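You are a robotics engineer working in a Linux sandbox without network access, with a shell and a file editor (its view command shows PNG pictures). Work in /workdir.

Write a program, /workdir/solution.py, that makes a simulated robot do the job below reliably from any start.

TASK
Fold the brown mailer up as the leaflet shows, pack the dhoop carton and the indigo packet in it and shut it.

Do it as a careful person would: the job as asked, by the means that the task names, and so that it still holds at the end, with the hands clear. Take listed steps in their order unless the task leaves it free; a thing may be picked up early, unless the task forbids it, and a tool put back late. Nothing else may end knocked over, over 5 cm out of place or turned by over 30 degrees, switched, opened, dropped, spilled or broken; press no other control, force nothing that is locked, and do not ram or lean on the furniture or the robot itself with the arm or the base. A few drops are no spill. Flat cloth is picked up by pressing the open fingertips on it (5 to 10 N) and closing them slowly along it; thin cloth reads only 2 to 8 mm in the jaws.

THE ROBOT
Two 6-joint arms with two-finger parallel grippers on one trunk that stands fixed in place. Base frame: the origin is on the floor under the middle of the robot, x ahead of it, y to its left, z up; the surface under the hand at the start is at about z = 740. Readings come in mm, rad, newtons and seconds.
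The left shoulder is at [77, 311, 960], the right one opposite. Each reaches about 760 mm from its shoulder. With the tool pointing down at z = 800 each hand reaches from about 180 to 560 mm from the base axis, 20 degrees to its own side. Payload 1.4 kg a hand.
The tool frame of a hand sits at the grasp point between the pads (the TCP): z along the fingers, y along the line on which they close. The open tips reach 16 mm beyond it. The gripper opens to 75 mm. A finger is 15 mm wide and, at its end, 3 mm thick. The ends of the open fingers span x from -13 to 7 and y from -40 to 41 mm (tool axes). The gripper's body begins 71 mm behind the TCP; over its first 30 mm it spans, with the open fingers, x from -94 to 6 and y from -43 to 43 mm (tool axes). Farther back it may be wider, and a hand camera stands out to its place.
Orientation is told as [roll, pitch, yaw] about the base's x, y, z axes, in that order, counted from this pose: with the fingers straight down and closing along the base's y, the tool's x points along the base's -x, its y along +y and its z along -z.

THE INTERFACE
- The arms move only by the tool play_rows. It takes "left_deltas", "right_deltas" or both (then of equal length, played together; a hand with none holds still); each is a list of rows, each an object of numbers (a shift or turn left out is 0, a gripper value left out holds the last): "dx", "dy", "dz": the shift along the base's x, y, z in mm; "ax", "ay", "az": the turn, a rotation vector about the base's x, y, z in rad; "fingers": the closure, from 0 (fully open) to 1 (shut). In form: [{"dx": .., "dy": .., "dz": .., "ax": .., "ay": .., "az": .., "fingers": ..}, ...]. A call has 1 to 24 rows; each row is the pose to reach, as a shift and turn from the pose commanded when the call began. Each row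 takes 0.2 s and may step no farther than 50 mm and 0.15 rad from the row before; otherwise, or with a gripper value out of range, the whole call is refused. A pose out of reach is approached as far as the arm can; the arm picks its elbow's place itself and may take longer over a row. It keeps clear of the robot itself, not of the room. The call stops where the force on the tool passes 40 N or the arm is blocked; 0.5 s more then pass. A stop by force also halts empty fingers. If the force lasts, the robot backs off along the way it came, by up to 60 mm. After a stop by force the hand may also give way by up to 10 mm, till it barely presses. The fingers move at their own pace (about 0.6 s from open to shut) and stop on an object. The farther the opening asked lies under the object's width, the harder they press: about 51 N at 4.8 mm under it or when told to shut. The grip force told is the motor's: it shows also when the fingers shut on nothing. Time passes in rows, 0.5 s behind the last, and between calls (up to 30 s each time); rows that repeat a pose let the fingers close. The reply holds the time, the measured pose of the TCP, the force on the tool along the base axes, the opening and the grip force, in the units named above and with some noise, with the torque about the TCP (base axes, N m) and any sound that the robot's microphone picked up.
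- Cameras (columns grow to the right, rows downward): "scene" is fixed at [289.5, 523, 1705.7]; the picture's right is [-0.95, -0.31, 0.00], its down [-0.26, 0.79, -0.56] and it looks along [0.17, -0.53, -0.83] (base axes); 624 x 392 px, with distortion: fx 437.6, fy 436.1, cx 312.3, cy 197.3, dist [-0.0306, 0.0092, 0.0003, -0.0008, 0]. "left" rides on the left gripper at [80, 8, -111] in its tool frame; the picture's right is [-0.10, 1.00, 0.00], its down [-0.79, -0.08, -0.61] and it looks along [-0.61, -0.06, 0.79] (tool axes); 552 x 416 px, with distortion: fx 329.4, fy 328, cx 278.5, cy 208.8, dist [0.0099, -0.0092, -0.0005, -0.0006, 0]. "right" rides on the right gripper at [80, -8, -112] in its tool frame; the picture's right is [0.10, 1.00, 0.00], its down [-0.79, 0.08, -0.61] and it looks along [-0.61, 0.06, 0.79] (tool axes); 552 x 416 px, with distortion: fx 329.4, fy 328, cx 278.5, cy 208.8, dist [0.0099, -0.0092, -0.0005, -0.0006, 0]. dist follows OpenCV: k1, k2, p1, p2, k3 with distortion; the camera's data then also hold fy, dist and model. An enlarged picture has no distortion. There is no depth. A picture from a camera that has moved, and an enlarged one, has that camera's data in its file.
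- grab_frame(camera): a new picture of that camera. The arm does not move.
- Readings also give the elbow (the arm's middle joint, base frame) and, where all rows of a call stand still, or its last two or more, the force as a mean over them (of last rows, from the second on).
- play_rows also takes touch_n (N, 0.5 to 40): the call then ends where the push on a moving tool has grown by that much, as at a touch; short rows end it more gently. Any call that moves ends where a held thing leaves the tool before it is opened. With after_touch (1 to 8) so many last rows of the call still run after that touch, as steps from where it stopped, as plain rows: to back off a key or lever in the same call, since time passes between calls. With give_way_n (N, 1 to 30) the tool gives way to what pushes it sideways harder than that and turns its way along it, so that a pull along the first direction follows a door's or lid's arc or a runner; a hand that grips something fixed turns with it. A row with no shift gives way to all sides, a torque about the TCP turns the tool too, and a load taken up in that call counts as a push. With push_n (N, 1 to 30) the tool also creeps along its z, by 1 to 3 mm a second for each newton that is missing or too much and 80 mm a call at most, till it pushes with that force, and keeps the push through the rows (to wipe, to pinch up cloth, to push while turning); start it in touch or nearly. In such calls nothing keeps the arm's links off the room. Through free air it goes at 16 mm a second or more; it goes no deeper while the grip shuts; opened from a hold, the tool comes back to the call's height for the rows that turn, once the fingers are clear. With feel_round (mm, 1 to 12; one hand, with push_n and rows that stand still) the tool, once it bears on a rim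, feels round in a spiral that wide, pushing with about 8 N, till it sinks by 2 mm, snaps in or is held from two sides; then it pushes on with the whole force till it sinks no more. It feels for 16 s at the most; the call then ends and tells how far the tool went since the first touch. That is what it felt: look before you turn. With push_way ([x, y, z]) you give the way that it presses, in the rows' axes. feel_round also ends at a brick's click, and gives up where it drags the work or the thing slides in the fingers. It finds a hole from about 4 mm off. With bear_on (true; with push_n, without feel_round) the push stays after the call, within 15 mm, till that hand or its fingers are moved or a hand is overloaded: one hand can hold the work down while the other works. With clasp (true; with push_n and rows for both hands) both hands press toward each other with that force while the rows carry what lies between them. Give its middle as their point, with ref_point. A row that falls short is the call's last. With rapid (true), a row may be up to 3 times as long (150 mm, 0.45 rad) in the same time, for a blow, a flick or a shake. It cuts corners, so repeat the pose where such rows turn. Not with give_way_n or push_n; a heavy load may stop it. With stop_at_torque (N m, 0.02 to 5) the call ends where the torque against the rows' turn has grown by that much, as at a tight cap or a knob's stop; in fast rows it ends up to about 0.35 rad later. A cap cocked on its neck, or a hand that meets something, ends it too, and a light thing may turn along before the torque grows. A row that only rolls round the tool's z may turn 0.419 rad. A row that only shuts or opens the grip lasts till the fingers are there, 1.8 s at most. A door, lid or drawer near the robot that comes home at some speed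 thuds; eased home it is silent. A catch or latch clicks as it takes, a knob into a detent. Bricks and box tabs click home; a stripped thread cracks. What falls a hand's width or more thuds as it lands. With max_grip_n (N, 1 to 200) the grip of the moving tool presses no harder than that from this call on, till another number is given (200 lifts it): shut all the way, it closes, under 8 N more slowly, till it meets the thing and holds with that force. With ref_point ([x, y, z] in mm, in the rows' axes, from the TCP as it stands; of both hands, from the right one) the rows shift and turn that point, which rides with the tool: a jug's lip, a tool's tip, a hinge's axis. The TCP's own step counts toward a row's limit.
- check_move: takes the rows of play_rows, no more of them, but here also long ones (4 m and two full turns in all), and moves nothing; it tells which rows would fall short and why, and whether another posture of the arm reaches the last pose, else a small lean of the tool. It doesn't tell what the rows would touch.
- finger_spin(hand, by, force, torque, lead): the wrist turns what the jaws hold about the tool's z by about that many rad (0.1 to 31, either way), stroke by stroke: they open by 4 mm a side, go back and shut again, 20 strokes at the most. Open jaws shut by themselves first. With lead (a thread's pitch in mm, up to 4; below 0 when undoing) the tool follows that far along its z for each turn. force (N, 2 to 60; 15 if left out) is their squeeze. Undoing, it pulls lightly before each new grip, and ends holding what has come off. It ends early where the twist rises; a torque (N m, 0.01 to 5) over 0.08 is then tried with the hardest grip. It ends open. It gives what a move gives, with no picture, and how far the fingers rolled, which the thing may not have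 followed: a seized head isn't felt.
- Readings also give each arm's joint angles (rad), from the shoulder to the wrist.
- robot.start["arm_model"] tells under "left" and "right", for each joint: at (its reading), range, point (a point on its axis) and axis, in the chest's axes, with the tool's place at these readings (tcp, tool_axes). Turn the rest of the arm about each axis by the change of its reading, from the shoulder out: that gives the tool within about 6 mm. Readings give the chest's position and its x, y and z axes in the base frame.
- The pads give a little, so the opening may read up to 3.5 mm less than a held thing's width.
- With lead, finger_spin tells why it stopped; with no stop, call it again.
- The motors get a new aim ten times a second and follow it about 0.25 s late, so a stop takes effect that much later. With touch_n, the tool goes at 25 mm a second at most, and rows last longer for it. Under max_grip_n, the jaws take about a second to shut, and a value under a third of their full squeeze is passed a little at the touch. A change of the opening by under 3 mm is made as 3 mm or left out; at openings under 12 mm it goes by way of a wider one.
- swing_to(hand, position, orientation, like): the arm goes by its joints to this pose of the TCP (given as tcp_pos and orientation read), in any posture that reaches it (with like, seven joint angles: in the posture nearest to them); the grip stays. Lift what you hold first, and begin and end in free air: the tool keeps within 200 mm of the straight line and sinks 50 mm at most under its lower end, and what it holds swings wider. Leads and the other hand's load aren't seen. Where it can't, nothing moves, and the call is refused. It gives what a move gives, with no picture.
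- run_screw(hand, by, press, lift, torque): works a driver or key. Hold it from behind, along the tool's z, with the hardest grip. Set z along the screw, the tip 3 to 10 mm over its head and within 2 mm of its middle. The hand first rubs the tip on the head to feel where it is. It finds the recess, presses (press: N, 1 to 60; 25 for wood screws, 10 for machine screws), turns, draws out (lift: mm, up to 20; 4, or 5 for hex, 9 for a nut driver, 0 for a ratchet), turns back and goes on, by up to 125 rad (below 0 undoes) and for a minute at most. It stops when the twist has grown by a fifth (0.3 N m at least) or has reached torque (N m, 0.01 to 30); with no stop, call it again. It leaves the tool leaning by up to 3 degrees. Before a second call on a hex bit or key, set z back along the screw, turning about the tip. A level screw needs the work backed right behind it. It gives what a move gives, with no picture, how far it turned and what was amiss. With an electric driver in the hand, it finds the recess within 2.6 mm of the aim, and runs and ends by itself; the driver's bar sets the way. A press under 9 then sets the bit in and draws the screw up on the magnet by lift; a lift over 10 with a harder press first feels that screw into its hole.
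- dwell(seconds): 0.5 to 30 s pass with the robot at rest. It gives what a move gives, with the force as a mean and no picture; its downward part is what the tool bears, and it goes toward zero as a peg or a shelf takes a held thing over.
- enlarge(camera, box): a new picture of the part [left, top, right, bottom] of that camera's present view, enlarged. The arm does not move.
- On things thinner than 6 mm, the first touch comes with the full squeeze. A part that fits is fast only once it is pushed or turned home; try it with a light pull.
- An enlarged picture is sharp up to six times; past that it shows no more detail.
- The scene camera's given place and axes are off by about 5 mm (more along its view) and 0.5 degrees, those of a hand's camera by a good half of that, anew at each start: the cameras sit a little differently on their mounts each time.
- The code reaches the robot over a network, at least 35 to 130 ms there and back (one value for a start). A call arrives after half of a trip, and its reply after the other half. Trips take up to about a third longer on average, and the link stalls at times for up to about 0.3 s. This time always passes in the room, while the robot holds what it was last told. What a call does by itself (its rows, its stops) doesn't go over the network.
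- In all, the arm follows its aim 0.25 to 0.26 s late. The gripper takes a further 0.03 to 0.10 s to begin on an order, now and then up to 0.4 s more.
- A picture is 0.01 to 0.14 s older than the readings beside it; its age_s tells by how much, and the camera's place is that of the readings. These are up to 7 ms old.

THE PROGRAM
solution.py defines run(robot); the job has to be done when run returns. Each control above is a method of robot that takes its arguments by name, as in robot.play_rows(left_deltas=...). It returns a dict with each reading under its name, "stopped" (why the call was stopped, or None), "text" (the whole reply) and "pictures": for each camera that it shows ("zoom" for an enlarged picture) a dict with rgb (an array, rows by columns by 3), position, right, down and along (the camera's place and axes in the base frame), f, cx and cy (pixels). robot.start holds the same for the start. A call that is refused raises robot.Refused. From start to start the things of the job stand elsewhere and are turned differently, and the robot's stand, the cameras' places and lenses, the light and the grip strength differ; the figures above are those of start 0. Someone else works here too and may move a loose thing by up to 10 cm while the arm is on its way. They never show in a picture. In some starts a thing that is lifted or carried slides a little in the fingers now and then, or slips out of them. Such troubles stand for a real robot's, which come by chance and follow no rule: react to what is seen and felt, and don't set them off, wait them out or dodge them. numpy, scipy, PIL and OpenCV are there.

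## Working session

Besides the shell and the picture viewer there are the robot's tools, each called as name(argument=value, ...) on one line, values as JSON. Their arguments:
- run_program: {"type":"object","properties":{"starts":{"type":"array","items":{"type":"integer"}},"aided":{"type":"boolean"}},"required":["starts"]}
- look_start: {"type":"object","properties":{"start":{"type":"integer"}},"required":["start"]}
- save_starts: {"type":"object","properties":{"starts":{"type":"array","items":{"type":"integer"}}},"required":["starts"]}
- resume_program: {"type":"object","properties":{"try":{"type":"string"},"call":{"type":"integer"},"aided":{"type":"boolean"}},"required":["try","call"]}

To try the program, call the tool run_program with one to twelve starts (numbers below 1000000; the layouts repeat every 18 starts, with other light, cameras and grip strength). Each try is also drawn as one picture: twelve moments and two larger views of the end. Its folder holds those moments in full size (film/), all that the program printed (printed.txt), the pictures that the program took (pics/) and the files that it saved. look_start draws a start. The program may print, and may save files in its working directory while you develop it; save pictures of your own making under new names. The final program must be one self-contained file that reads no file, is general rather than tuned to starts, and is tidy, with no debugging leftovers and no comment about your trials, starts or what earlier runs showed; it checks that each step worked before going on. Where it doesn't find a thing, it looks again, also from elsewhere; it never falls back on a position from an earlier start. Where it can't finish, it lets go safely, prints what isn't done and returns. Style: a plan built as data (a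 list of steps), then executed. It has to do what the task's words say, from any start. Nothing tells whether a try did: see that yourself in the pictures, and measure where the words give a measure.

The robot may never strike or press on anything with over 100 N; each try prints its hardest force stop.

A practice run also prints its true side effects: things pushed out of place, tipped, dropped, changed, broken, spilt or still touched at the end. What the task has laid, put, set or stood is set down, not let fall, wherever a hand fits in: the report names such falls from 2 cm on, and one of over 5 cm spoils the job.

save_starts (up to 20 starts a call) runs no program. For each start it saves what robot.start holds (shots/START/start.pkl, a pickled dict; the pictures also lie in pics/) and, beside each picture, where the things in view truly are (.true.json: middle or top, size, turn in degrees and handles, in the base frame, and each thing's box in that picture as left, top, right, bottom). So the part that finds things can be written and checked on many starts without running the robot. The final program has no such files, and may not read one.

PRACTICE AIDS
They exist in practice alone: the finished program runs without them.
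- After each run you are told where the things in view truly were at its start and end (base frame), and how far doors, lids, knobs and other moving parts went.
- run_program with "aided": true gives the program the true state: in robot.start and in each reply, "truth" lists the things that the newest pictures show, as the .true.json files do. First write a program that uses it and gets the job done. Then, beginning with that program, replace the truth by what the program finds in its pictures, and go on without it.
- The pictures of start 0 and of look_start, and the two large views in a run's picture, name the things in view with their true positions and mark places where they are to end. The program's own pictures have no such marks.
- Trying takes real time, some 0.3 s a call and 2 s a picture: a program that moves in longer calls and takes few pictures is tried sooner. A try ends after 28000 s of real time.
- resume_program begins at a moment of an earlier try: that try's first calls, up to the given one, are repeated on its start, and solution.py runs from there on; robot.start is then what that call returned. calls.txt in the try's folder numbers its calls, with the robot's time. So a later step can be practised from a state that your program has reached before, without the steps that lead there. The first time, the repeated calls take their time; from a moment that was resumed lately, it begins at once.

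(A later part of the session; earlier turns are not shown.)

```bash
cd /workdir; cat src/j_pack.py src/k_lid.py; tail -3 src/z_plan.py
```

```text
# ---------------------------------------------------------------------------------------------------
# Steps: the things to be packed
# ---------------------------------------------------------------------------------------------------

GENTLE = 8       # the grip on an item
HOVER = 120      # the distance from which an item is looked at before and after it is handled
PLAIN_GRASPS = [(flip, ahead, 0) for ahead in (15, 0, 30, 45) for flip in (0, 180)]
SKEW_GRASPS = [(flip, ahead, lean) for lean in (0, 10, -10, 20, -20) for ahead in (0, 15, 30, -15, -30) for flip in (0, 180)]


def by_sides(place, grasp, opening=None, rise=0):
    """The aim that has an item's long sides between the fingertips."""
    flip, ahead, lean = grasp
    turn = place[:3, :3] @ about(Z, flip) @ about(X, lean) @ about(Y, -ahead) @ DOWN
    return Aim(apply(place, (0, 0, 7 + rise)), turn, opening, contact=(0, 0, TIP))


def way_to_item(place, grasp):
    return [by_sides(place, grasp, WIDEST).backed(distance) for distance in (HOVER, 0)]


def turned_like(place, other):
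    """The same place of an item, with its ends named so that they point as in another."""
    return place if place[:3, 0] @ other[:3, 0] > 0 else place @ pose(about(Z, 180))


def nearer_hand(job, point):
    return 'left' if point[1] > job.lane else 'right'


def easy_to_pack(job, place):
    arm = job.hands.arms[nearer_hand(job, place[:3, 3])]
    return any(min(map(arm.room, way_to_item(place, grasp))) > 4 for grasp in PLAIN_GRASPS)


def clearance(job, points):
    """How far some points stay from where the blank and the hands on it will be during the folding."""
    box, place = job.box, placed(job, 340)
    body, flaps, hands = (-128, 295, 148), (-64, 64, 236), (-50, 75, 275)       # least u, greatest u, greatest |v|
    zones = [(box, hands), (place, hands), (place.but(x=place['x'] + 45), hands)]
    zones += product(way_between(box, place), (body, flaps))
    gaps = []
    for shape, (near, far, wide) in zones:
        u, v, _ = apply(np.linalg.inv(shape.ground), points).T
        gaps.append(np.max([near - u, u - far, np.abs(v) - wide], axis=0).min(axis=0))
    return np.min(gaps, axis=0)


def look_at(job, spot):
    """A view of a spot on the table, from a camera that is clear of the shelf under the shoulders."""
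    side = nearer_hand(job, spot)
    aims = [lookout(side, spot, *choice) for choice in product((380, 310), (10, 30, -10, -30), (10, 25, -10), (0, -50, 50))]
    aims = [replace(aim, contact=aim.contact + 40 * X) for aim in aims]
    aims = [aim for aim in aims if apply(aim.pose, CAMERA)[0] > SHELF_FRONT + 25]
    job.hands.travel({side: job.hands.arms[side].easiest(aims, lambda aim: [aim]), OTHER[side]: stand_by(OTHER[side])})
    return job.eyes.view(side)


def spots_on(side):
    return [vec(x, y * SIDES[side], TABLE) for y in (300, 120) for x in (450, 520, 380, 590, 310, 240)]


def find_item(job, item):
    """Searches the table for an item, first where it was seen last."""
    last = [job.items[item][:3, 3]] if item in job.items else []
    for spot in last + spots_on(item.side) + spots_on(OTHER[item.side]):
        place = find_in_view(look_at(job, spot), item, TABLE)
        if place is not None and (np.abs(place[:3, 3] - spot) < (130, 300, 50)).all():
            job.items[item] = place
            return place
    raise Trouble(f'the {item.name} is not to be seen')


def pick_up(job, item, grasps):
    """Grips an item once a close look has shown that it still lies where it did. Returns hand and grasp."""
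    hands = job.hands
    for _ in range(4):
        place = job.items[item]
        side = nearer_hand(job, place[:3, 3])
        grasp = hands.arms[side].easiest(grasps, partial(way_to_item, place))
        hands.travel({side: way_to_item(place, grasp)[0], OTHER[side]: stand_by(OTHER[side])}, rest=3)
        seen = find_in_view(job.eyes.view(side), item, TABLE)
        if seen is None:
            seen = find_item(job, item)
        job.items[item] = seen = turned_like(seen, place)
        if np.abs(item.corners(seen) - item.corners(place)).max() < 20:
            break
    else:
        raise Trouble(f'the {item.name} does not show in one place')
    aim = by_sides(seen, grasp, WIDEST)
    hands.move({side: [aim.backed(45)]}, rest=0)
    hands.move({side: [aim]}, step=15, rest=2)
    hands.insist(side, aim)
    hands.pinch([side], item.size[1] - 6, item.size[1] + 4, GENTLE)
    return side, grasp


def put_down(job, item, side, grasp, place):
    """Lowers the held item to `place`, and draws the fingers up along it."""
    hands, width = job.hands, item.size[1]
    hands.move({side: [by_sides(place, grasp, rise=12)]}, step=20, rest=2)
    hands.check_grip([side], width - 6, width + 4)
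    hands.move({side: [by_sides(place, grasp)]}, step=6, rest=2)
    hands.insist(side, by_sides(place, grasp), within=1.5)
    hands.set_jaws([side], width + 7, rest=2)
    hands.move({side: [by_sides(place, grasp, rise=rise) for rise in (25, 100)]}, step=20, rest=0)
    job.items[item] = place


def free_places(job, item, side):
    """Places for an item on the bare table: first those out of the way, the nearest of them ahead."""
    here, grown = job.items[item], replace(item, size=np.add(item.size, 36))
    places = [pose(about(Z, turn) @ here[:3, :3], (x, job.lane + SIDES[side] * y, TABLE))
              for turn, x, y in product((0, 30, -30, 60, -60), range(300, 600, 15), range(180, 480, 15))]
    bare = np.zeros((len(places), 49))
    for spot in spots_on(side)[:3]:
        view = look_at(job, spot)
        points = np.array([grown.footprint(place) for place in places])
        bare += sample(bare_table(view), view.project(points.reshape(-1, 3))[0].reshape(-1, 49, 2))
    footprints = np.array([item.footprint(place) for place in places])
    x = footprints[..., 0]
    usable = (bare.min(axis=1) > 0.5) & (x.min(axis=1) > job.room[0] + 20) & (x.max(axis=1) < job.room[1] + 10)
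    merits = np.minimum(clearance(job, footprints), 20) - 0.03 * np.abs(footprints - item.footprint(here)).max(axis=(1, 2))
    return [places[index] for index in np.argsort(-merits) if usable[index] and merits[index] > -10]


def set_aside(job, item):
    """Moves an item to a better place, if it is in the way or hard to take and there is one."""
    hands, here = job.hands, find_item(job, item)
    if easy_to_pack(job, here) and clearance(job, item.footprint(here)) > 0:
        return
    places = free_places(job, item, nearer_hand(job, here[:3, 3]))
    if not places:
        return
    side, grasp = pick_up(job, item, PLAIN_GRASPS + SKEW_GRASPS)
    here = job.items[item]
    places = [turned_like(place, here) for place in places]
    place = next((place for place in places
                  if hands.arms[side].room(by_sides(place, grasp)) > 4 and easy_to_pack(job, place)), here)
    hands.move({side: [by_sides(each, grasp, rise=22) for each in (here, place)]}, step=25, rest=0)
    put_down(job, item, side, grasp, place)
    find_item(job, item)


def pack(job, item):
    """Lays an item crosswise into the middle of the mailer, on top of what is there."""
    hands, level = job.hands, 2 * HALF_CARD + sum(each.size[2] for each in job.packed)
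    if not easy_to_pack(job, find_item(job, item)):
        set_aside(job, item)
    side, grasp = pick_up(job, item, PLAIN_GRASPS)
    sign, width = SIDES[side], item.size[1]
    place = job.box.ground @ pose(about(Z, grasp[0] - 90 * sign), level * Z)
    above = by_sides(place, grasp, rise=88 - level)
    hands.move({side: [by_sides(job.items[item], grasp, rise=88)]}, step=25, rest=0)
    hands.check_grip([side], width - 6, width + 4)
    hands.travel({side: replace(above, point=above.point + 210 * sign * job.box.ground[:3, 1])}, rest=0)
    hands.check_grip([side], width - 6, width + 4)
    hands.move({side: [above]}, step=30, rest=2)
    hands.check_grip([side], width - 6, width + 4)
    hands.insist(side, above, within=1.5)
    put_down(job, item, side, grasp, place)
    hands.move({side: [by_sides(place, (grasp[0], 12, 0), WIDEST).backed(HOVER + 20)]}, rest=3)
    seen = find_in_view(job.eyes.view(side), item, TABLE + level)
    job.look_over()
    if seen is not None and np.abs(apply(np.linalg.inv(job.box.ground), item.corners(seen))[:, :2] / (44, 68)).max() < 1:
        job.packed.append(item)


# ---------------------------------------------------------------------------------------------------
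# Steps: the lid
# ---------------------------------------------------------------------------------------------------

def on_lid(box, side, s, v, off=0):
    """The point `s` from the lid's crease and `v` to a side, `off` the lid toward its inside."""
    return box.point('lid', LID_U + s, SIDES[side] * v, HALF_CARD + off)


def along_lid(box, side, slant):
    """The tool's turn in the plane of the lid, pointing in from a side."""
    return box.axes('lid') @ pointing((-cos(slant), -sin(slant) * SIDES[side], 0), -X)


def by_lid_edge(box, side, opening=0, force=(0, 0, 0)):
    return Aim(on_lid(box, side, 68, 84), along_lid(box, side, 76), opening, force)


def by_folded_wing(box, side, opening=0, force=(0, 0, 0)):
    return Aim(on_lid(box, side, 58, 56, 1.5), along_lid(box, side, 74), opening, force, (0, 0, TIP))


def behind_wing(box, side, angle, opening, force=0, reach=35, gap=0):
    """The tip of the finger that is on the lid's inside, on the outside of a wing."""
    wing, turn = f'{side}_wing', along_lid(box, side, 74)
    box = box.but(**{wing: angle})
    return Aim(box.point(wing, LID_U + 58, SIDES[side] * (WING_V + reach), -1 - gap), turn, opening,
               force * box.axes(wing)[:, 2], (0, np.sign(turn[:, 1] @ box.axes('lid')[:, 2]) * (opening / 2 + 1), TIP))


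def fold_wing(job, side, holder):
    """Sweeps a wing over and pinches it to the lid, while the other hand takes up the push."""
    hands, box = job.hands, job.box
    hands.travel({side: behind_wing(box, side, 0, 55, reach=80, gap=20)})
    hands.move({side: [behind_wing(box, side, 0, 55, gap=15)]})
    for path in (((0, 55, 1), (20, 55, 3.5), (45, 55, 3.5)), ((70, 55, 3), (95, 55, 3), (120, 52, 3)),
                 ((140, 38, 2), (160, 24, 1))):
        sweep = [behind_wing(box, side, *each) for each in path]
        hands.move({side: sweep, OTHER[side]: [holder.pushing(holder.force - 0.6 * aim.force, aim.point) for aim in sweep]},
                   step=12)
    hands.move({side: [by_folded_wing(box, side)]}, rest=4)
    hands.check_grip([side], 3.2, 10)
    job.box = box.but(side, wing=172)


def fold_wings(job):
    hands, box = job.hands, job.box

    def standing(angle):
        return box.but(lid=angle - box['back'])

    def meeting(angle):
        return replace(by_lid_edge(standing(55), 'right', 60), turn=along_lid(standing(angle), 'right', 76))

    hands.travel({'right': meeting(76).backed(72)})
    hands.move({'right': [meeting(70)]})
    hands.move({'right': [by_lid_edge(standing(64), 'right')]}, rest=3)
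    hands.check_grip(['right'])
    hands.move({'right': [by_lid_edge(standing(angle), 'right', force=-Z) for angle in (74, 84, 94)]})
    job.box = standing(94)
    fold_wing(job, 'left', by_lid_edge(job.box, 'right', force=-0.5 * Z))
    hands.move({'right': [by_lid_edge(job.box, 'right', AJAR)]}, rest=2)
    hands.move({'right': [by_lid_edge(job.box, 'right', AJAR).backed(90)]})
    fold_wing(job, 'right', by_folded_wing(job.box, 'left', force=0 * Z))
    hands.wait(SETTING_TIME)
    hands.move({'right': [behind_wing(job.box, 'right', *each) for each in ((150, 40), (125, 55), (100, 60))]
                + [behind_wing(job.box, 'right', 100, 60, gap=gap) for gap in (20, 70)]}, step=15)
    job.box = job.box.but(right_wing=103)
    job.note_hold('left')


def shut_lid(job):
    """The left hand brings the lid down by its folded wing, as the right keeps the tuck flap bent in.
    Once the flap is behind the front wall, the right hand takes over."""
    hands, box = job.hands, placed(job, 440, lid=30)

    def behind_flap(lid, flap, reach, force, ahead, gap=0):
        shape = box.but(lid=lid, flap=flap)
        return Aim(shape.point('flap', FLAP_U + reach, 10, HALF_CARD - 5 - gap),
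                   box.ground[:3, :3] @ hand_turn('right', 25, ahead), 0, force * shape.axes('flap')[:, 2], (0, 0, TIP))

    def on_top(lid, s, force=0, gap=0):
        shape = box.but(lid=lid)
        return Aim(on_lid(shape, 'right', s, 5, -2 - gap), box.ground[:3, :3] @ hand_turn('right', 15, 15), 0,
                   force * (shape.axes('lid')[:, 2] - Z) / 2, (0, 0, TIP))

    def carrying(lid):
        tool = box.but(lid=lid).frame('lid') @ hold
        return Aim(tool[:3, 3], tool[:3, :3], 0, -2 * Z)

    hands.move({'left': [by_folded_wing(box.but(lid=lid), 'left', 0, -2 * Z) for lid in (15, 30)],
                'right': [over(box, (0, -200, 200), hand_turn('right', 40, 10), 0, contact=(0, 0, TIP)),
                          over(box, (-20, -130, 250), hand_turn('right', 25, 15), 0, contact=(0, 0, TIP))]}, step=25, rest=3)
    job.look(box, flap=15, lid=2)
    box = job.box
    hold = np.linalg.inv(box.frame('lid')) @ hands.tool('left')
    hands.move({'right': [behind_flap(box['lid'], box['flap'], 46, 0, 15, gap) for gap in (25, 6)]})
    for path in (((30, 15, 46, 4, 15), (30, 35, 46, 6.5, 20)), ((30, 60, 44, 6, 28), (30, 85, 42, 5.5, 36)),
                 ((30, 105, 42, 5, 42), (30, 125, 42, 6.5, 45)), ((40, 128, 42, 7, 50), (50, 128, 40, 7, 55)),
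                 ((56, 128, 38, 7, 58), (60, 128, 36, 7, 60)), ((64, 122, 32, 6, 60), (67, 112, 28, 4, 60))):
        sweep = [behind_flap(*each) for each in path]
        hands.move({'right': sweep, 'left': [carrying(each[0]).pushing(-2 * Z - aim.force, aim.point)
                                             for each, aim in zip(path, sweep)]}, step=12)
    hands.move({'right': [behind_flap(67, 100, 28, 0, 60, 15), behind_flap(67, 100, -30, 0, 45, 20), on_top(67, 70, gap=30),
                          on_top(67, 26, gap=12)], 'left': [carrying(67)] * 4}, step=15)
    hands.move({'right': [on_top(67, 26, 7)]}, step=6)
    del job.holds['left']
    hands.move({'left': [hands.here('left')]}, step=10)
    leaving = hands.here('left', 22)
    leaving = Aim(apply(leaving.pose, TIP * Z), about(box.ground[:3, 0], 12) @ leaving.turn, 22, contact=TIP * Z)
    hands.move({'left': [leaving]}, step=5, rest=2)
    hands.move({'left': [leaving.backed(70), over(box, (0, 220, 150), hand_turn('left', 50, 20), contact=TIP * Z)]}, step=12)
    for lid, force in ((75, 11), (83, 15), (90, 20)):
        hands.move({'right': [on_top(lid, 26, force)]}, step=6)
    hands.move({'right': [on_top(90, 26, gap=25), on_top(90, 92, gap=25)]}, step=20, rest=0)
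    hands.move({'right': [on_top(90, 92), on_top(90, 92, 10)]}, step=6, rest=3)
    hands.move({'right': [on_top(90, 92, gap=5), on_top(90, 92, gap=80)]}, step=20)
    job.look_over(box.but(lid=90, flap=90, left_wing=100, right_wing=100))


        if not carry_out(job, step):
            print('Not done:', '; '.join(each.name for each in PLAN[index:]))
            break
```

```bash
cd /workdir; cat b; cat dev/wrap.py; cat sm2; cat lg; cat short; cat dev/x4.py
```

```text
#!/usr/bin/env python3
"""./b [final] [runs/0xx:step words[@call]] [key=value ...] [+dev/x.py]  builds solution.py"""
import sys,glob,pickle,os,zlib,base64
os.chdir('/workdir'); src=''.join(open(f).read() for f in sorted(glob.glob('src/[a-z]_*.py'))).rstrip()+'\n'; opt={}; state=replay=None; extra=''
for a in sys.argv[1:]:
    if a[0]=='+': extra+=open(a[1:]).read()
    elif '=' in a: k,v=a.split('=',1); opt[k]=int(v) if v.isdigit() else v
    elif ':' in a:
        a,_,at=a.partition('@'); d,n=a.split(':'); d=glob.glob(d+'*')[0]; state=[m for k,m in pickle.load(open(d+'/state.pkl','rb')).items() if n in k][0]; call=state['calls']
        if at:
            ev=[]; f=open(d+'/events.pkl','rb')
            while f.peek(1): ev.append(pickle.load(f))
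            ev=[e for e in ev if call<e[0]<=int(at)]; call=ev[-1][0]; replay=base64.b64encode(zlib.compress(pickle.dumps(ev))).decode()
        print('resume',d,call,state['name'])
if 'final' not in sys.argv: src+=f'OPT={opt!r}\nSTATE={state!r}\nREPLAY={replay!r}\n'+open('dev/wrap.py').read()+extra
open('solution.py','w').write(src)
# ======================= development wrapper =======================
import sys as _sys, types as _types, pickle as _pickle, io as _io, os as _os, time as _time, traceback as _tb, base64 as _b64, zlib as _zlib
_m=_types.ModuleType('sol'); _m.__dict__.update(globals()); _sys.modules['sol']=_m
for _c in list(globals().values()):
    if isinstance(_c,type) and _c.__module__==Trouble.__module__ and _c is not Trouble: _c.__module__='sol'
_NAME={'front':'front wall','back':'back wall','lid':'lid','flap':'tuck flap'}; _SH={'front':'F','back':'B','lid':'L','flap':'T'}
for _s in SIDES:
    for _k,_n,_h in(('front_ear','front ear','fe'),('back_ear','back ear','be'),('wing','lid wing','w'),('outer','outer wall','o'),('top','wall top','t'),('inner','inner wall','i')):
        _NAME[f'{_s}_{_k}']=f'{_s} {_n}'; _SH[f'{_s}_{_k}']=_s[0]+_h
def _log(*a):
    open('log.txt','a').write(' '.join(str(np.round(x,1).tolist()) if isinstance(x,(np.ndarray,float,np.floating)) else str(x) for x in a)+'\n')
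def _where():
    f=[x for x in _tb.extract_stack() if x.filename==_tb.extract_stack()[-1].filename and not x.name.startswith(('_','<')) and x.name not in('g','play','move','travel','run','carry_out','look','look_over','set_jaws')]
    return '/'.join(x.name for x in f[-2:])
def print(*a): _log('!!',*a)
_REPLAY=_pickle.loads(_zlib.decompress(_b64.b64decode(REPLAY))) if REPLAY else []
def _record(r,kind,value):
    if not r.dry: _pickle.dump((r.calls,kind,value),open('events.pkl','ab'))
def _replayed(r,kind):
    r.calls,k,value=_REPLAY.pop(0); assert k==kind,(r.calls,k,kind); _record(r,k,value)
    if not _REPLAY: _log('-- live after call',r.calls)
    return value
class _Proxy:
    def __init__(s,r): s.r=r; s.start=r.start; s.Refused=r.Refused; s.calls=0; s.fresh={}; s.shape=None; s.dry=type(r).__name__=='Fake'
    def __getattr__(s,k):
        f=getattr(s.r,k)
        def g(**kw):
            if _REPLAY: return _replayed(s,k)
            s.calls+=1; r=f(**kw)
            if k!='grab_frame': _record(s,k,{a:b for a,b in r.items() if a not in('pictures','truth','arm_model')})
            if k=='grab_frame':
                for t in r.get('truth',[]): s.fresh[t['name'].replace('brown mailer ','').strip('{}')]=t
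            else:
                s.fresh={}
                extra=[l for l in r['text'].split('\n') if not l.startswith(('clock','left_','right_','chest','left joints','right joints','stops so far'))]
                if extra and k!='dwell': _log('  >>',s.calls,_where(),' | '.join(extra)[:260])
            return r
        return g
def _true_shape(T,guess):
    H={n:T[k] for n,k in _NAME.items() if k in T}
    if not H: return None
    g=Shape(guess,**{n:t['now'] for n,t in H.items()}); free=PLACE+[n for n in CREASES if n not in H]; free.remove('pitch')
    def make(x): return g.but(pitch=x[0],**dict(zip(free,x[1:])))
    def err(x):
        s=make(x); e=[(x[1:][5:]-[g[n] for n in free[5:]])*.02,[x[3]*.1]]
        for n,t in H.items():
            p=PANELS[n]; ax=s.axes(n)@(p.outward[1],-p.outward[0],0); o=np.array(p.outline); u=(o[0,0]+o[-1,0])/2 if p.crease[0]==0 else p.crease[0]
            d=s.point(n,u,p.crease[1])-t['pivot']; a=np.array(t['axis']); a=a*np.sign(a@ax)
            if 'ear' in n or 'wing' in n: d=d-ax*(d@ax)
            e+=[d,(ax-a)*100]
        return np.concatenate(e)
    return make(least_squares(err,[g['pitch']+.01]+[g[n] for n in free]).x),set(H)
def _text(s,seen=None,ref=None):
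    t='%.0f,%.0f,%.0f y%.1f p%.0f r%.0f '%tuple(s[n] for n in PLACE)
    return t+' '.join('%s=%.0f'%(_SH[n],s[n])+('(%+.0f)'%(ref[n]-s[n]) if ref and abs(ref[n]-s[n])>2.5 else '') for n in CREASES if (abs(s[n])>1.5 or ref and abs(ref[n])>2.5) and (seen is None or n in seen))
def _truth(job,guess):
    r=job.hands.robot; t=_true_shape(r.fresh,Shape(r.shape or guess,**{n:guess[n] for n in PLACE}))
    if t: r.shape=t[0]
    return t
def _spy(job,tag=''):
    r=job.hands.robot
    if r.dry or _REPLAY or not OPT.get('spy'): return
    r.grab_frame(camera='scene'); t=_truth(job,job.box)
    if t:
        s=t[0]; tabs=[f'{h[0]}tab v%.1f z%.1f o%.1f t%.1f'%(*np.abs(apply(np.linalg.inv(s.frame('floor'))@s.frame(h+'_inner'),(0,SIDES[h]*(INNER_V+65.8),1.5))[1:]),s[h+'_outer'],s[h+'_top']) for h in SIDES if s[h+'_inner']+s[h+'_top']>140 and h not in job.latched]
        _log('   spy',tag,*(['F%.1f B%.1f z%.0f r%.0f'%(s['front'],s['back'],s['z'],s['roll'])]+tabs if tabs and OPT.get('tabs') else [_text(*t)]))
_views=[]; _view0=Eyes.view
def _view(s,side):
    if _REPLAY: return None
    v=_view0(s,side); _views.append((s.robot.calls,side,v.camera.copy(),[p.astype('f4') for p in s.hands.parts(side)[:-3]+s.hands.parts(OTHER[side])])); return v
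_look0=Job.look
def _look(job,*a,**k):
    r=job.hands.robot
    if _REPLAY:
        box,fit=_replayed(r,'look'); job.box=Shape(box)
        if isinstance(fit,str): raise Trouble(fit)
        return fit
    try: fit=_look1(job,*a,**k)
    except Trouble as e: _record(r,'look',(dict(job.box),str(e))); raise
    _record(r,'look',(dict(job.box),fit and _types.SimpleNamespace(quality=fit.quality,seen=fit.seen))); return fit
def _look1(job,expected=None,*a,**k):
    r=job.hands.robot; expected=expected or job.box; _views.clear(); t0=_time.time(); fit=bad=None
    try: fit=_look0(job,expected,*a,**k)
    except Trouble as e: bad=e
    t=_truth(job,job.box); q='q%.2f n%d'%(fit.quality,fit.seen.sum()) if fit else 'FAILED'
    if t: d=np.linalg.inv(t[0].ground)@job.box.ground; _log(' look',r.calls,_where(),q,'err[%.1f %.1f %.1f]'%(d[0,3],d[1,3],job.box['yaw']-t[0]['yaw']),_text(*t,job.box))
    else: _log(' look',r.calls,_where(),q,'est',_text(job.box))
    _pickle.dump(dict(views=list(_views),expected=dict(expected),doubts=k,where=_where(),got=dict(job.box),truth=t and dict(t[0]),seen=t and t[1],things=r.fresh,holds=list(job.holds)),open('look%04d.pkl'%r.calls,'wb'))
    if t and OPT.get('truth') and (bad or OPT['truth']>1 or np.hypot(*d[:2,3])>12): _log('  (truth used)'); job.box=Shape(job.box,**{n:t[0][n] for n in['x','y','yaw',*t[1]]}); return fit
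    if bad: raise bad
    return fit
_find0=find_in_view
def find_in_view(view,item,level):
    if _REPLAY: return _replayed(_RB[0],'item')
    P=_find0(view,item,level); r=_RB[0]; _record(r,'item',P); t=r.fresh.get(item.name); s='none'
    if P is not None: s='%.0f,%.0f y%.0f'%(*P[:2,3],np.degrees(np.arctan2(P[1,0],P[0,0])))
    if t: s+=' true %s y%s t%s'%(t['centre'],t.get('yaw'),t.get('tilt'))
    _log(' item',r.calls,_where(),item.name[:5],s); _pickle.dump(dict(view=_views[-1],item=item.name,level=level,got=P,truth=t),open('item%04d.pkl'%r.calls,'wb')); return P
_RB=[]
_play0=Hands.play
def _play(s,stations,*a,**k):
    _play0(s,stations,*a,**k)
    if OPT.get('spy',0)>1 and OPT.get('in','') in _where(): _spy(s.robot.job)
    if OPT.get('moves') and not s.robot.dry and not _REPLAY and OPT.get('in','') in _where(): _log('    mv',s.robot.calls,_where(),*[x for h in stations for x in(h[0],apply(np.linalg.inv(s.robot.job.box.ground)@s.tool(h),(0,0,TIP)).round().astype(int),'e',(s.read_pose(h)-s.commanded[h])[:3,3].round().astype(int),'F',np.round(s.readings[h+'_ft_force']).astype(int),'w%.1f g%.0f'%(s.opening(h),s.readings[h+'_grip_force']))])
_wait0=Hands.wait
def _wait(s,sec): _wait0(s,sec); _spy(s.robot.job,'wait')
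Eyes.view,Job.look,Hands.play,Hands.wait=_view,_look,_play,_wait
_solve0=solve_calibration
def solve_calibration(*a):
    r=_solve0(*a); _log(' cal',len(r[3]),r[3],{h:np.degrees(o).round(1).tolist() for h,o in r[0].items()},_text(r[2])); return r
Item.__hash__=lambda s:hash(s.name); Item.__eq__=lambda a,b:a.name==b.name
class _Pk(_pickle.Pickler):
    def persistent_id(s,o): return 'robot' if isinstance(o,_Proxy) else None
_marks={}; _carry0=carry_out; _Job0=Job; _run0=run
class _Stop(BaseException): pass
def carry_out(job,step):
    r=job.hands.robot; r.job=job
    if STATE and not _marks and (OPT.get('at') or STATE['name']) not in step.name: return True
    f=_io.BytesIO(); job.hands.readings={k:v for k,v in job.hands.readings.items() if k not in('pictures','truth','arm_model')}; _Pk(f).dump((job,r.shape))
    _marks[step.name]=dict(name=step.name,calls=r.calls,job=f.getvalue()); _pickle.dump(_marks,open('state.pkl','wb'))
    if OPT.get('stop') and OPT['stop'] in step.name: raise _Stop
    _log('==',step.name,'call',r.calls,'t=%.0f'%job.hands.readings['clock'],'real %.0f'%(_time.time()-_T0))
    if r.dry: r.r.step=step.name; r.r.job=job
    return _carry0(job,step)
def Job(robot):
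    if not STATE: return _Job0(robot)
    u=_pickle.Unpickler(_io.BytesIO(STATE['job'])); u.persistent_load=lambda p:robot; job,robot.shape=u.load(); robot.calls=STATE['calls']
    job.__dict__={'items':{},'packed':[],**job.__dict__}
    _it={i.name:i for i in(DHOOP,INDIGO)}; job.items={_it[k.name]:v for k,v in job.items.items()}; job.packed=[_it[k.name] for k in job.packed]
    if robot.dry: robot.r.place(job)
    return job
def run(robot):
    global _T0; _T0=_time.time()
    _RB[:]=[_Proxy(robot)]
    try: _run0(_RB[0])
    except _Stop: _log('stopped')
    except Exception as e: _log('CRASH',repr(e),' < '.join('%s:%d'%(x.name,x.lineno) for x in _tb.extract_tb(e.__traceback__)[::-1][:5])); _sys.stdout.write('CRASH')
    _log('end real %.0f'%(_time.time()-_T0))
#!/bin/bash
/workdir/sm "$@" | sed -E 's/ L=-[0-9]+(\([-+0-9]+\))?//; s/ [lr](fe|be)=[0-9]+(\([-+0-9]+\))?//g; s/ ri=3[0-9](\([-+0-9]+\))?//; s/\| [0-9]+,[-0-9]+,([-0-9]+) y[-0-9.]+ p[-0-9]+ /| z\1 /; s/ e \[[-0-9,]+\]//g' | cut -c1-150
#!/bin/bash
# ./lg [run number|-N last N] [grep -v pattern]
cd /workdir; if [[ $1 == -* ]]; then D=$(ls -d runs/* | tail $1); elif [[ -n $1 ]]; then D=$(ls -d runs/$1*); else D=$(ls -d runs/* | tail -1); fi
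for d in $D; do echo "### $d"; grep -Ev "${2:-    mv}" $d/log.txt | cut -c1-${W:-230}; done
#!/bin/bash
# strips settled creases from log lines
sed -E 's/ [lr](fe|be|o)=(89|90)\b//g; s/ [lr]t=(8[6-9]|90)\b//g; s/ [lr]i=9[0-4]\b//g; s/ [FB]=(89|90|91)\b//g'
def _fb(job):
    job.hands.robot.grab_frame(camera='scene'); s=_truth(job,job.box)[0]; h=job.hands
    return '%.0f,%.1f F%.1f B%.1f g%.0f f%.0f'%(*apply(np.linalg.inv(s.ground)@h.tool('right'),(0,0,TIP))[[0,2]],s['front'],s['back'],h.readings['right_grip_force'],h.readings['right_ft_force'][2])
def draw_ears_down(job,side,loosen=()):
    hands,box=job.hands,job.box
    def height(): return apply(hands.tool(side),TIP*Z)[2]-TABLE
    for u,H,a0,a1,du,g in ((8,7,24,24,0,10),(8,9,24,24,0,10),(11,7,24,24,0,10),(5,7,24,24,0,10),(9,8,32,22,-2,10),(12,8,32,22,-2,10),(6,8,32,22,-2,10),(8,7,24,24,0,30),(8,7,24,24,-3,10)):
        out=[]; hands.move({side:[at_ears(box,side,u,14,a1,14)]},step=20,rest=0); hands.move({side:[at_ears(box,side,u+du,4,a1,14,4)]},step=5,rest=2); h0=height(); out.append('%.1f'%h0)
        start=at_ears(box,side,u,h0+H,a0); hands.move({side:[start.shifted(5*Z),start]},step=5,rest=2); hands.insist(side,start,within=1)
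        hands.pinch([side],grip=g); out.append(_fb(job))
        hands.move({side:[at_ears(box,side,u+du,h0,a1,None,8)]},step=4,rest=2); out.append(_fb(job))
        hands.set_jaws([side],0,grip=30,rest=3); out.append(_fb(job))
        hands.release(side,14); _log((u,H,a0,a1,du,g),' | '.join(out))
    raise _Stop
```

```bash
cd /workdir; ls runs | tail -12; grep -E "^\(" runs/078*/log.txt | cut -c1-200; grep -E "^\(" runs/076*/log.txt | cut -c1-200 | head -20
```

```text
068_start5
069_start5
070_start5
071_start5
072_start5
073_start5
074_start5
075_start5
076_start5
077_start5
078_start5
079_start5
(8, 7, 24, 24, 0, 10) 3.8 | 11,11.0 F83.0 B79.6 g15 f0 | 8,3.8 F87.0 B86.7 g12 f7 | 8,3.9 F87.0 B86.8 g28 f8
(8, 9, 24, 24, 0, 10) 3.9 | 11,11.9 F83.0 B79.8 g14 f0 | 8,4.2 F85.6 B87.6 g12 f6 | 8,4.1 F85.8 B87.8 g28 f8
(11, 7, 24, 24, 0, 10) 3.8 | 13,10.7 F83.1 B79.4 g14 f0 | 10,3.7 F83.1 B86.8 g11 f8 | 10,3.7 F83.1 B86.8 g27 f9
(5, 7, 24, 24, 0, 10) 4.2 | 8,11.2 F82.9 B79.4 g29 f0 | 7,9.7 F83.1 B79.6 g28 f12 | 7,9.7 F83.2 B79.6 g28 f14
(9, 8, 32, 22, -2, 10) 3.8 | 11,11.6 F83.0 B79.4 g27 f-0 | 8,7.0 F82.6 B83.6 g26 f10 | 8,7.0 F82.6 B83.7 g27 f9
(12, 8, 32, 22, -2, 10) 3.7 | 15,11.4 F82.2 B79.4 g14 f0 | 9,3.6 F81.9 B87.7 g12 f8 | 9,3.6 F81.9 B87.7 g27 f8
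(6, 8, 32, 22, -2, 10) 3.7 | 9,12.1 F81.6 B79.2 g14 f1 | 5,3.9 F83.7 B87.6 g12 f8 | 5,3.9 F83.7 B87.6 g27 f8
(8, 7, 24, 24, 0, 30) 3.9 | 10,10.9 F83.1 B79.3 g30 f-1 | 9,8.3 F84.0 B81.5 g30 f10 | 9,8.3 F84.0 B81.5 g30 f10
(8, 7, 24, 24, -3, 10) 4.1 | 11,10.6 F83.1 B79.4 g14 f0 | 7,4.1 F84.5 B86.5 g12 f8 | 7,4.0 F84.5 B86.5 g27 f8
(2, 24, 0, 5) g9 | 4,22.3 F83.1 B79.0 g9 f0 | 2,3.0 F92.4 B91.5 g6 f10 | 3,5.2 F91.9 B91.1 g5 f1 | 4,4.7 F91.7 B90.8 g28 f-1 | 4,4.9 F91.7 B90.8 g28 f0
(-2, 24, 0, 5) g4 | 1,24.3 F83.1 B79.4 g4 f1 | 2,3.5 F92.4 B80.4 g5 f9 | 4,4.4 F92.2 B80.3 g5 f-1 | 4,4.5 F92.2 B80.3 g30 f-1 | 4,4.6 F92.1 B80.3 g29 f-2
(6, 24, 0, 5) g9 | 10,24.6 F83.1 B79.3 g9 f-1 | 6,3.1 F92.4 B92.3 g7 f11 | 7,4.4 F92.3 B92.2 g7 f1 | 7,4.5 F92.3 B92.2 g27 f1 | 7,4.6 F92.3 B92.2 g27 f0
(2, 24, 0, 3) g4 | 5,23.9 F83.1 B79.4 g4 f1 | 3,3.2 F92.3 B92.0 g6 f10 | 4,4.6 F92.1 B91.7 g5 f1 | 4,4.6 F92.0 B91.7 g26 f-0 | 4,4.9 F92.0 B91.6 g26 f-1
(2, 24, 2.5, 200) g0 | 7,25.2 F83.1 B78.5 g0 f-0 | 1,3.3 F92.4 B92.4 g7 f10 | 3,4.9 F92.1 B92.1 g6 f1 | 3,5.0 F91.8 B91.8 g29 f0 | 3,5.2 F91.8 B91.8 g29 f1
(-2, 24, 2.5, 200) g4 | -1,23.7 F83.0 B79.2 g4 f0 | 1,6.7 F92.4 B71.8 g4 f11 | 2,6.4 F92.2 B70.8 g3 f1 | 1,6.8 F92.2 B70.7 g29 f-0 | 1,7.2 F92.2 B70.7 g30 f-1
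(2, 24, 2.8, 200) g4 | 3,24.4 F83.1 B70.7 g4 f-1 | 3,12.5 F92.1 B71.3 g5 f16 | 4,13.6 F91.8 B71.1 g4 f6 | 4,13.9 F91.7 B71.1 g29 f6 | 4,14.0 F91.7 B71.1 g30 f2
(2, 24, 0, 4) g7 | 4,23.9 F83.0 B71.1 g7 f0 | 5,16.9 F88.2 B71.4 g6 f20 | 6,17.9 F88.4 B71.5 g7 f8 | 6,17.9 F88.4 B71.5 g26 f8 | 6,18.1 F88.4 B71.4 g26 f6
```

```bash
cd /workdir; cat src/c_vision.py
```

```text
# ---------------------------------------------------------------------------------------------------
# Seeing the mailer
# ---------------------------------------------------------------------------------------------------

BLANK_CORNER, BLANK_CELL = vec(-125, -232), 0.5


def blank_map():
    """The panel at each spot of the flat blank, -1 beside it."""
    labels = np.full((930, 840), -1, np.int16)
    for index, panel in enumerate(PANELS.values()):
        cv2.fillPoly(labels, [np.round((panel.outline - BLANK_CORNER) / BLANK_CELL).astype(np.int32)], index)
    return labels


def blank_edges():
    """Rows of points on the panels' edges: panel, u, v, outward direction, and the crease there or -1."""
    rows = []
    for name, panel in PANELS.items():
        outline = np.array(panel.outline, float)
        middle = outline.mean(axis=0)
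        joined = [other for other in CREASES if name in (other, PANELS[other].parent)]
        for a, b in zip(outline, np.roll(outline, -1, axis=0)):
            length = np.linalg.norm(b - a)
            normal = vec(b[1] - a[1], a[0] - b[0]) / length
            normal *= np.sign(normal @ (a - middle))
            on = [INDEX[other] for other in joined
                  if np.abs(([a, b] - vec(*PANELS[other].crease)) @ PANELS[other].outward).max() < 0.1]
            count = int(length / 5)
            for k in range(count):
                rows.append((INDEX[name], *(a + (b - a) * (k + 0.5) / count), *normal, on[0] if on else -1))
    return np.array(rows)


BLANK_MAP, BLANK_EDGES = blank_map(), blank_edges()


def ramp(values, low, high):
    return np.clip((values - low) / (high - low), 0, 1)


def sample(image, pixels, outside=0):
    flat = pixels.reshape(len(pixels), -1, 2).astype(np.float32)
    return cv2.remap(image, flat, None, cv2.INTER_LINEAR, borderValue=outside).reshape(pixels.shape[:-1])


def camera_pose(picture):
    axes = np.column_stack([picture['right'], picture['down'], picture['along']])
    return pose(Rotation.from_matrix(axes).as_matrix(), picture['position'])


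class View:
    """A picture without distortion or colour cast, its camera's pose, and what the robot hides in it."""

    def __init__(self, picture, camera, robot_parts):
        self.camera = camera
        self.focal = vec(picture['f'], picture.get('fy', picture['f']))
        self.centre = vec(picture['cx'], picture['cy'])
        lens = np.vstack([np.column_stack([np.diag(self.focal), self.centre]), Z])
        rgb = cv2.undistort(picture['rgb'], lens, np.array(picture.get('dist', [0.0] * 5)))
        rgb = cv2.GaussianBlur(rgb.astype(np.float32), (0, 0), 0.7)
        self.hidden = self.robot_mask(rgb, robot_parts)
        self.rgb = rgb = rgb / self.colour_cast(rgb)
        red, green, blue = np.moveaxis(rgb, 2, 0)
        self.light = np.log(red + green + 10)
        self.warmth = red - blue
        saturation = self.warmth / (red + blue + 6)
        hue = (green - blue) / np.maximum(self.warmth, 1)
        self.card = (ramp(saturation, 0.1, 0.2) * ramp(saturation, 0.66, 0.56)
                     * ramp(hue, 0.3, 0.38) * ramp(hue, 0.8, 0.7))
        grid = np.stack(np.meshgrid(np.arange(3, rgb.shape[1], 6), np.arange(3, rgb.shape[0], 6)), -1).reshape(-1, 2)
        grid = grid[self.hidden[grid[:, 1], grid[:, 0]] == 0]
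        self.grid = self.rays(grid), self.card[grid[:, 1], grid[:, 0]], self.light[grid[:, 1], grid[:, 0]]

    def robot_mask(self, rgb, parts):
        mask = np.zeros(rgb.shape[:2], np.float32)
        for part in parts:
            pixels, depth = self.project(part)
            if depth.min() > 5:
                cv2.fillConvexPoly(mask, cv2.convexHull(pixels.clip(-5000, 5000).astype(np.int32)), 1)
        near = cv2.dilate(mask, np.ones((31, 31)))
        black = (rgb.max(axis=2) < 70) & (np.ptp(rgb, axis=2) < 12)
        return cv2.dilate(np.maximum(mask, near * black), np.ones((7, 7)))

    def colour_cast(self, rgb):
        """The tint of the grey table."""
        colours = rgb[::4, ::4][self.hidden[::4, ::4] == 0]
        grey = colours[(np.ptp(colours, axis=1) < 0.3 * colours.max(axis=1)) & (colours[:, 0] < 1.12 * colours[:, 2])
                       & (colours.min(axis=1) > 50) & (colours.max(axis=1) < 235)]
        if len(grey) < 200:
            return np.ones(3, np.float32)
        return np.median(grey / grey.mean(axis=1, keepdims=True), axis=0)

    def project(self, points):
        local = (points - self.camera[:3, 3]) @ self.camera[:3, :3]
        return local[:, :2] / np.maximum(local[:, 2:], 1) * self.focal + self.centre, local[:, 2]

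    def rays(self, pixels):
        return np.column_stack([(pixels - self.centre) / self.focal, np.ones(len(pixels))])

    def on_level(self, pixels, height):
        rays = self.rays(pixels) @ self.camera[:3, :3].T
        return self.camera[:3, 3] + rays * (height - self.camera[2, 3]) / np.minimum(rays[:, 2:], -0.01)

    def panels_hit(self, shape, rays):
        """The nearest panel along each ray, or -1."""
        seen_from = np.linalg.inv(shape.frames) @ self.camera
        eyes, ways = seen_from[:, :3, 3:], seen_from[:, :3, :3] @ rays.T
        faces = np.where(eyes[:, 2] > HALF_CARD, 2 * HALF_CARD, 0)
        depth = (faces - eyes[:, 2]) / np.where(np.abs(ways[:, 2]) < 1e-6, 1e-6, ways[:, 2])
        u, v = (((eyes[:, k] + depth * ways[:, k] - BLANK_CORNER[k]) / BLANK_CELL + 0.5)
                .clip(0, BLANK_MAP.shape[1 - k] - 1).astype(int) for k in (0, 1))
        depth[(BLANK_MAP[v, u] != np.arange(len(PANELS))[:, None]) | (depth < 0)] = np.inf
        return np.where(np.isfinite(depth.min(axis=0)), depth.argmin(axis=0), -1)

    def shades(self, shape):
        """The panel under each grid point, and the mean brightness of each panel."""
        rays, card, light = self.grid
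        panels = self.panels_hit(shape, rays)
        sums, counts = (np.bincount(panels + 1, values, len(PANELS) + 1)[1:] for values in (card * light, card))
        return panels, np.where(counts > 2, sums / (counts + 1e-6), np.nan)

    def mismatch(self, shape):
        """How many grid points the shape leaves unexplained: card beside it, or no even card on it."""
        _, card, light = self.grid
        panels, shades = self.shades(shape)
        uneven = np.nan_to_num(np.minimum(((light - shades[panels]) / 0.35) ** 2, 1), nan=0.5)
        return np.where(panels < 0, card, 1 - card + 0.6 * card * uneven).sum()


class Edges:
    """The edges of a shape that should show in a view, and how strongly the picture has one nearby."""

    def __init__(self, view, shape, reach):
        self.view = view
        self.panel, crease = BLANK_EDGES[:, [0, 5]].T.astype(int)
        outward = np.column_stack([BLANK_EDGES[:, 3:5], np.zeros(len(crease))])
        facings = np.sign((np.linalg.inv(shape.frames) @ view.camera[:, 3])[:, 2] - HALF_CARD)
        faces, facing = shape.frames[:, :3, 2] * facings[:, None], facings[self.panel]
        folds = np.array([0] + [shape[name] for name in CREASES] + [0])[crease].clip(-110, 110)
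        mitre = facing * HALF_CARD * np.tan(np.radians(folds) / 2)
        self.local = np.column_stack([BLANK_EDGES[:, 1:3], HALF_CARD * (1 + facing)]) - outward * mitre[:, None]

        pixels, depth = view.project(self.points(shape))
        along, out = (view.project(self.points(shape, way))[0] - pixels for way in (np.cross(outward, Z), outward))
        along /= np.linalg.norm(along, axis=1, keepdims=True) + 1e-9
        normal = along[:, ::-1] * (1, -1)
        normal *= np.sign((normal * out).sum(axis=1, keepdims=True))
        inside, outside = (view.panels_hit(shape, view.rays(pixels + k * normal)) for k in (-2.5, 3.5))
        shades = view.shades(shape)[1]
        contrast = np.nan_to_num(shades[self.panel] - shades[outside])
        contrast[(faces[self.panel] * faces[outside]).sum(axis=1) > 0.88] = 0
        shows = ((depth > 30) & (inside == self.panel) & ((outside < 0) | (np.abs(contrast) > 0.15))
                 & (sample(view.hidden, pixels[:, None] + normal[:, None] * [[-4], [0], [4]], 1).max(axis=1) < 0.1))

        self.panel, self.local = self.panel[shows], self.local[shows]
        self.pixels, self.normal = pixels[shows], normal[shows]
        self.offsets = np.arange(-reach, reach + 0.1, 0.5)
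        self.strength = np.zeros((0, len(self.offsets)))
        if shows.any():
            self.strength = self.edge_strength(along[shows], outside[shows] < 0, np.sign(contrast[shows]))

    def points(self, shape, shift=0):
        frames = shape.frames[self.panel]
        return np.einsum('nij,nj->ni', frames[:, :3, :3], self.local + shift) + frames[:, :3, 3]

    def edge_strength(self, along, outline, polarity):
        def profile(image, shift):
            line = self.pixels[:, None] + self.normal[:, None] * (self.offsets + shift)[:, None]
            return sum(sample(image, line + k * along[:, None]) for k in (-1.5, 0, 1.5)) / 3

        view = self.view
        card_in, card_out = profile(view.card, -3), profile(view.card, 4)
        warmth = (profile(view.warmth, -1) - profile(view.warmth, 1)) / (np.abs(profile(view.warmth, -3)) + 10)
        light = (profile(view.light, -1) - profile(view.light, 1)) * polarity[:, None]
        strength = np.where(outline[:, None], 2 * warmth * (1 - card_out), 4 * light * card_out) * card_in
        clear = 1 - np.maximum(profile(view.hidden, -3), profile(view.hidden, 3))
        return np.tanh(np.maximum(strength, 0)) * clear

    def positions(self, shape):
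        """How far along its normal each point has moved in the picture."""
        return ((self.view.project(self.points(shape))[0] - self.pixels) * self.normal).sum(axis=1)

    def match(self, shape, spread):
        """For each point, the way to the likeliest edge in the picture, and that edge's strength."""
        positions = self.positions(shape)
        peaks = (self.strength >= np.roll(self.strength, 1, 1)) & (self.strength > np.roll(self.strength, -1, 1))
        peaks[:, [0, -1]] = False
        score = self.strength * peaks / (1 + ((self.offsets - positions[:, None]) / (2 * spread)) ** 2)
        rows, best = np.arange(len(score)), score.argmax(axis=1).clip(1, len(self.offsets) - 2)
        before, at, after = (self.strength[rows, best + k] for k in (-1, 0, 1))
        fine = 0.25 * np.clip((before - after) / np.minimum(before - 2 * at + after, -1e-6), -1, 1)
        return self.offsets[best] + fine - positions, at * peaks[rows, best] * (at > 0.15)

    def camera_slopes(self, shape):
        """The points' motion along their normals for a shift and a turn of the camera."""
        points = self.points(shape)
        pixels = self.view.project(points)[0]
        shift = np.column_stack([((self.view.project(points - axis * 0.1)[0] - pixels) * self.normal).sum(axis=1) * 10
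                                 for axis in (X, Y, Z)])
        return np.hstack([shift, np.cross(points - self.view.camera[:3, 3], shift)])


def scan_table(views, shape, reach):
    """The shape, shifted by up to `reach` and turned, where it explains the pictures best."""
    shifts = np.arange(-reach, reach + 1, 40)
    trials = (shape.but(x=shape['x'] + x, y=shape['y'] + y, yaw=shape['yaw'] + yaw)
              for x, y, yaw in product(shifts, shifts, range(-40, 41, 20)))
    return min(trials, key=lambda trial: sum(view.mismatch(trial) for view in views))


def search_shape(views, shape, expected, doubts, scales):
    """Coarse fit: tries steps in each value of the shape for as long as they explain more of the pictures."""
    def cost(trial):
        straying = sum(np.log1p(((trial[name] - expected[name]) / doubt) ** 2) for name, doubt in doubts.items())
        return sum(view.mismatch(trial) for view in views) + 1.5 * straying

    loose = [name for name, doubt in doubts.items() if doubt > 2]
    moves = [{name: 0.5 if name in ('yaw', 'roll') else 1} for name in loose]
    moves += [{PANELS[name].parent: 1, name: -1} for name in loose if name in PANELS and PANELS[name].parent in loose]
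    best = cost(shape)
    for scale, move, sign in product(scales, moves, (1, -1)):
        for _ in range(4):
            trial = shape.but(**{name: shape[name] + sign * scale * share for name, share in move.items()})
            if (value := cost(trial)) >= best:
                break
            shape, best = trial, value
    return shape, best


@dataclass
class Fit:
    shape: Shape
    quality: float             # the share of the expected edge points that were found
    seen: np.ndarray           # the number of edge points found on each panel
    information: np.ndarray    # what the pictures alone tell about the values that were fitted


def fit_edges(views, shape, expected, doubts, camera_doubt):
    """Fine fit of the shape's values named in `doubts`, and of each view's camera pose, to the edges."""
    names, given = list(doubts), [view.camera for view in views]
    prior = np.r_[[doubts[name] for name in names], np.tile(camera_doubt, len(views))] ** -2.0
    for reach, spread in ((16, 6), (10, 3), (6, 1.5), (4, 0.8)):
        all_edges = [Edges(view, shape, reach) for view in views]
        for _ in range(3):
            trials = [shape.but(**{name: shape[name] + 0.01}) for name in names]
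            information, pull = np.zeros((len(prior),) * 2), np.zeros(len(prior))
            found = []
            for k, edges in enumerate(all_edges):
                ways, strength = edges.match(shape, spread)
                positions = edges.positions(shape)
                slopes = np.zeros((len(ways), len(prior)))
                for column, trial in enumerate(trials):
                    slopes[:, column] = (edges.positions(trial) - positions) * 100
                slopes[:, len(names) + 6 * k:][:, :6] = edges.camera_slopes(shape)
                weights = strength / (1 + (ways / spread) ** 2) / (2 * spread) ** 2
                information += slopes.T @ (slopes * weights[:, None])
                pull += slopes.T @ (weights * ways)
                found.append(edges.panel[(strength > 0) & (np.abs(ways) < 2)])
            strayed = np.concatenate([[shape[name] - expected[name] for name in names],
                                      *(difference(view.camera, camera) for view, camera in zip(views, given))])
            step = np.linalg.solve(information + np.diag(prior), pull - prior * strayed)
            shape = shape.but(**{name: shape[name] + change for name, change in zip(names, step)})
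            for view, twist in zip(views, step[len(names):].reshape(-1, 6)):
                view.camera = nudged(view.camera, twist)
    seen = np.bincount(np.concatenate(found), minlength=len(PANELS))
    return Fit(shape, seen.sum() / (10 + sum(len(edges.panel) for edges in all_edges)), seen, information)
```

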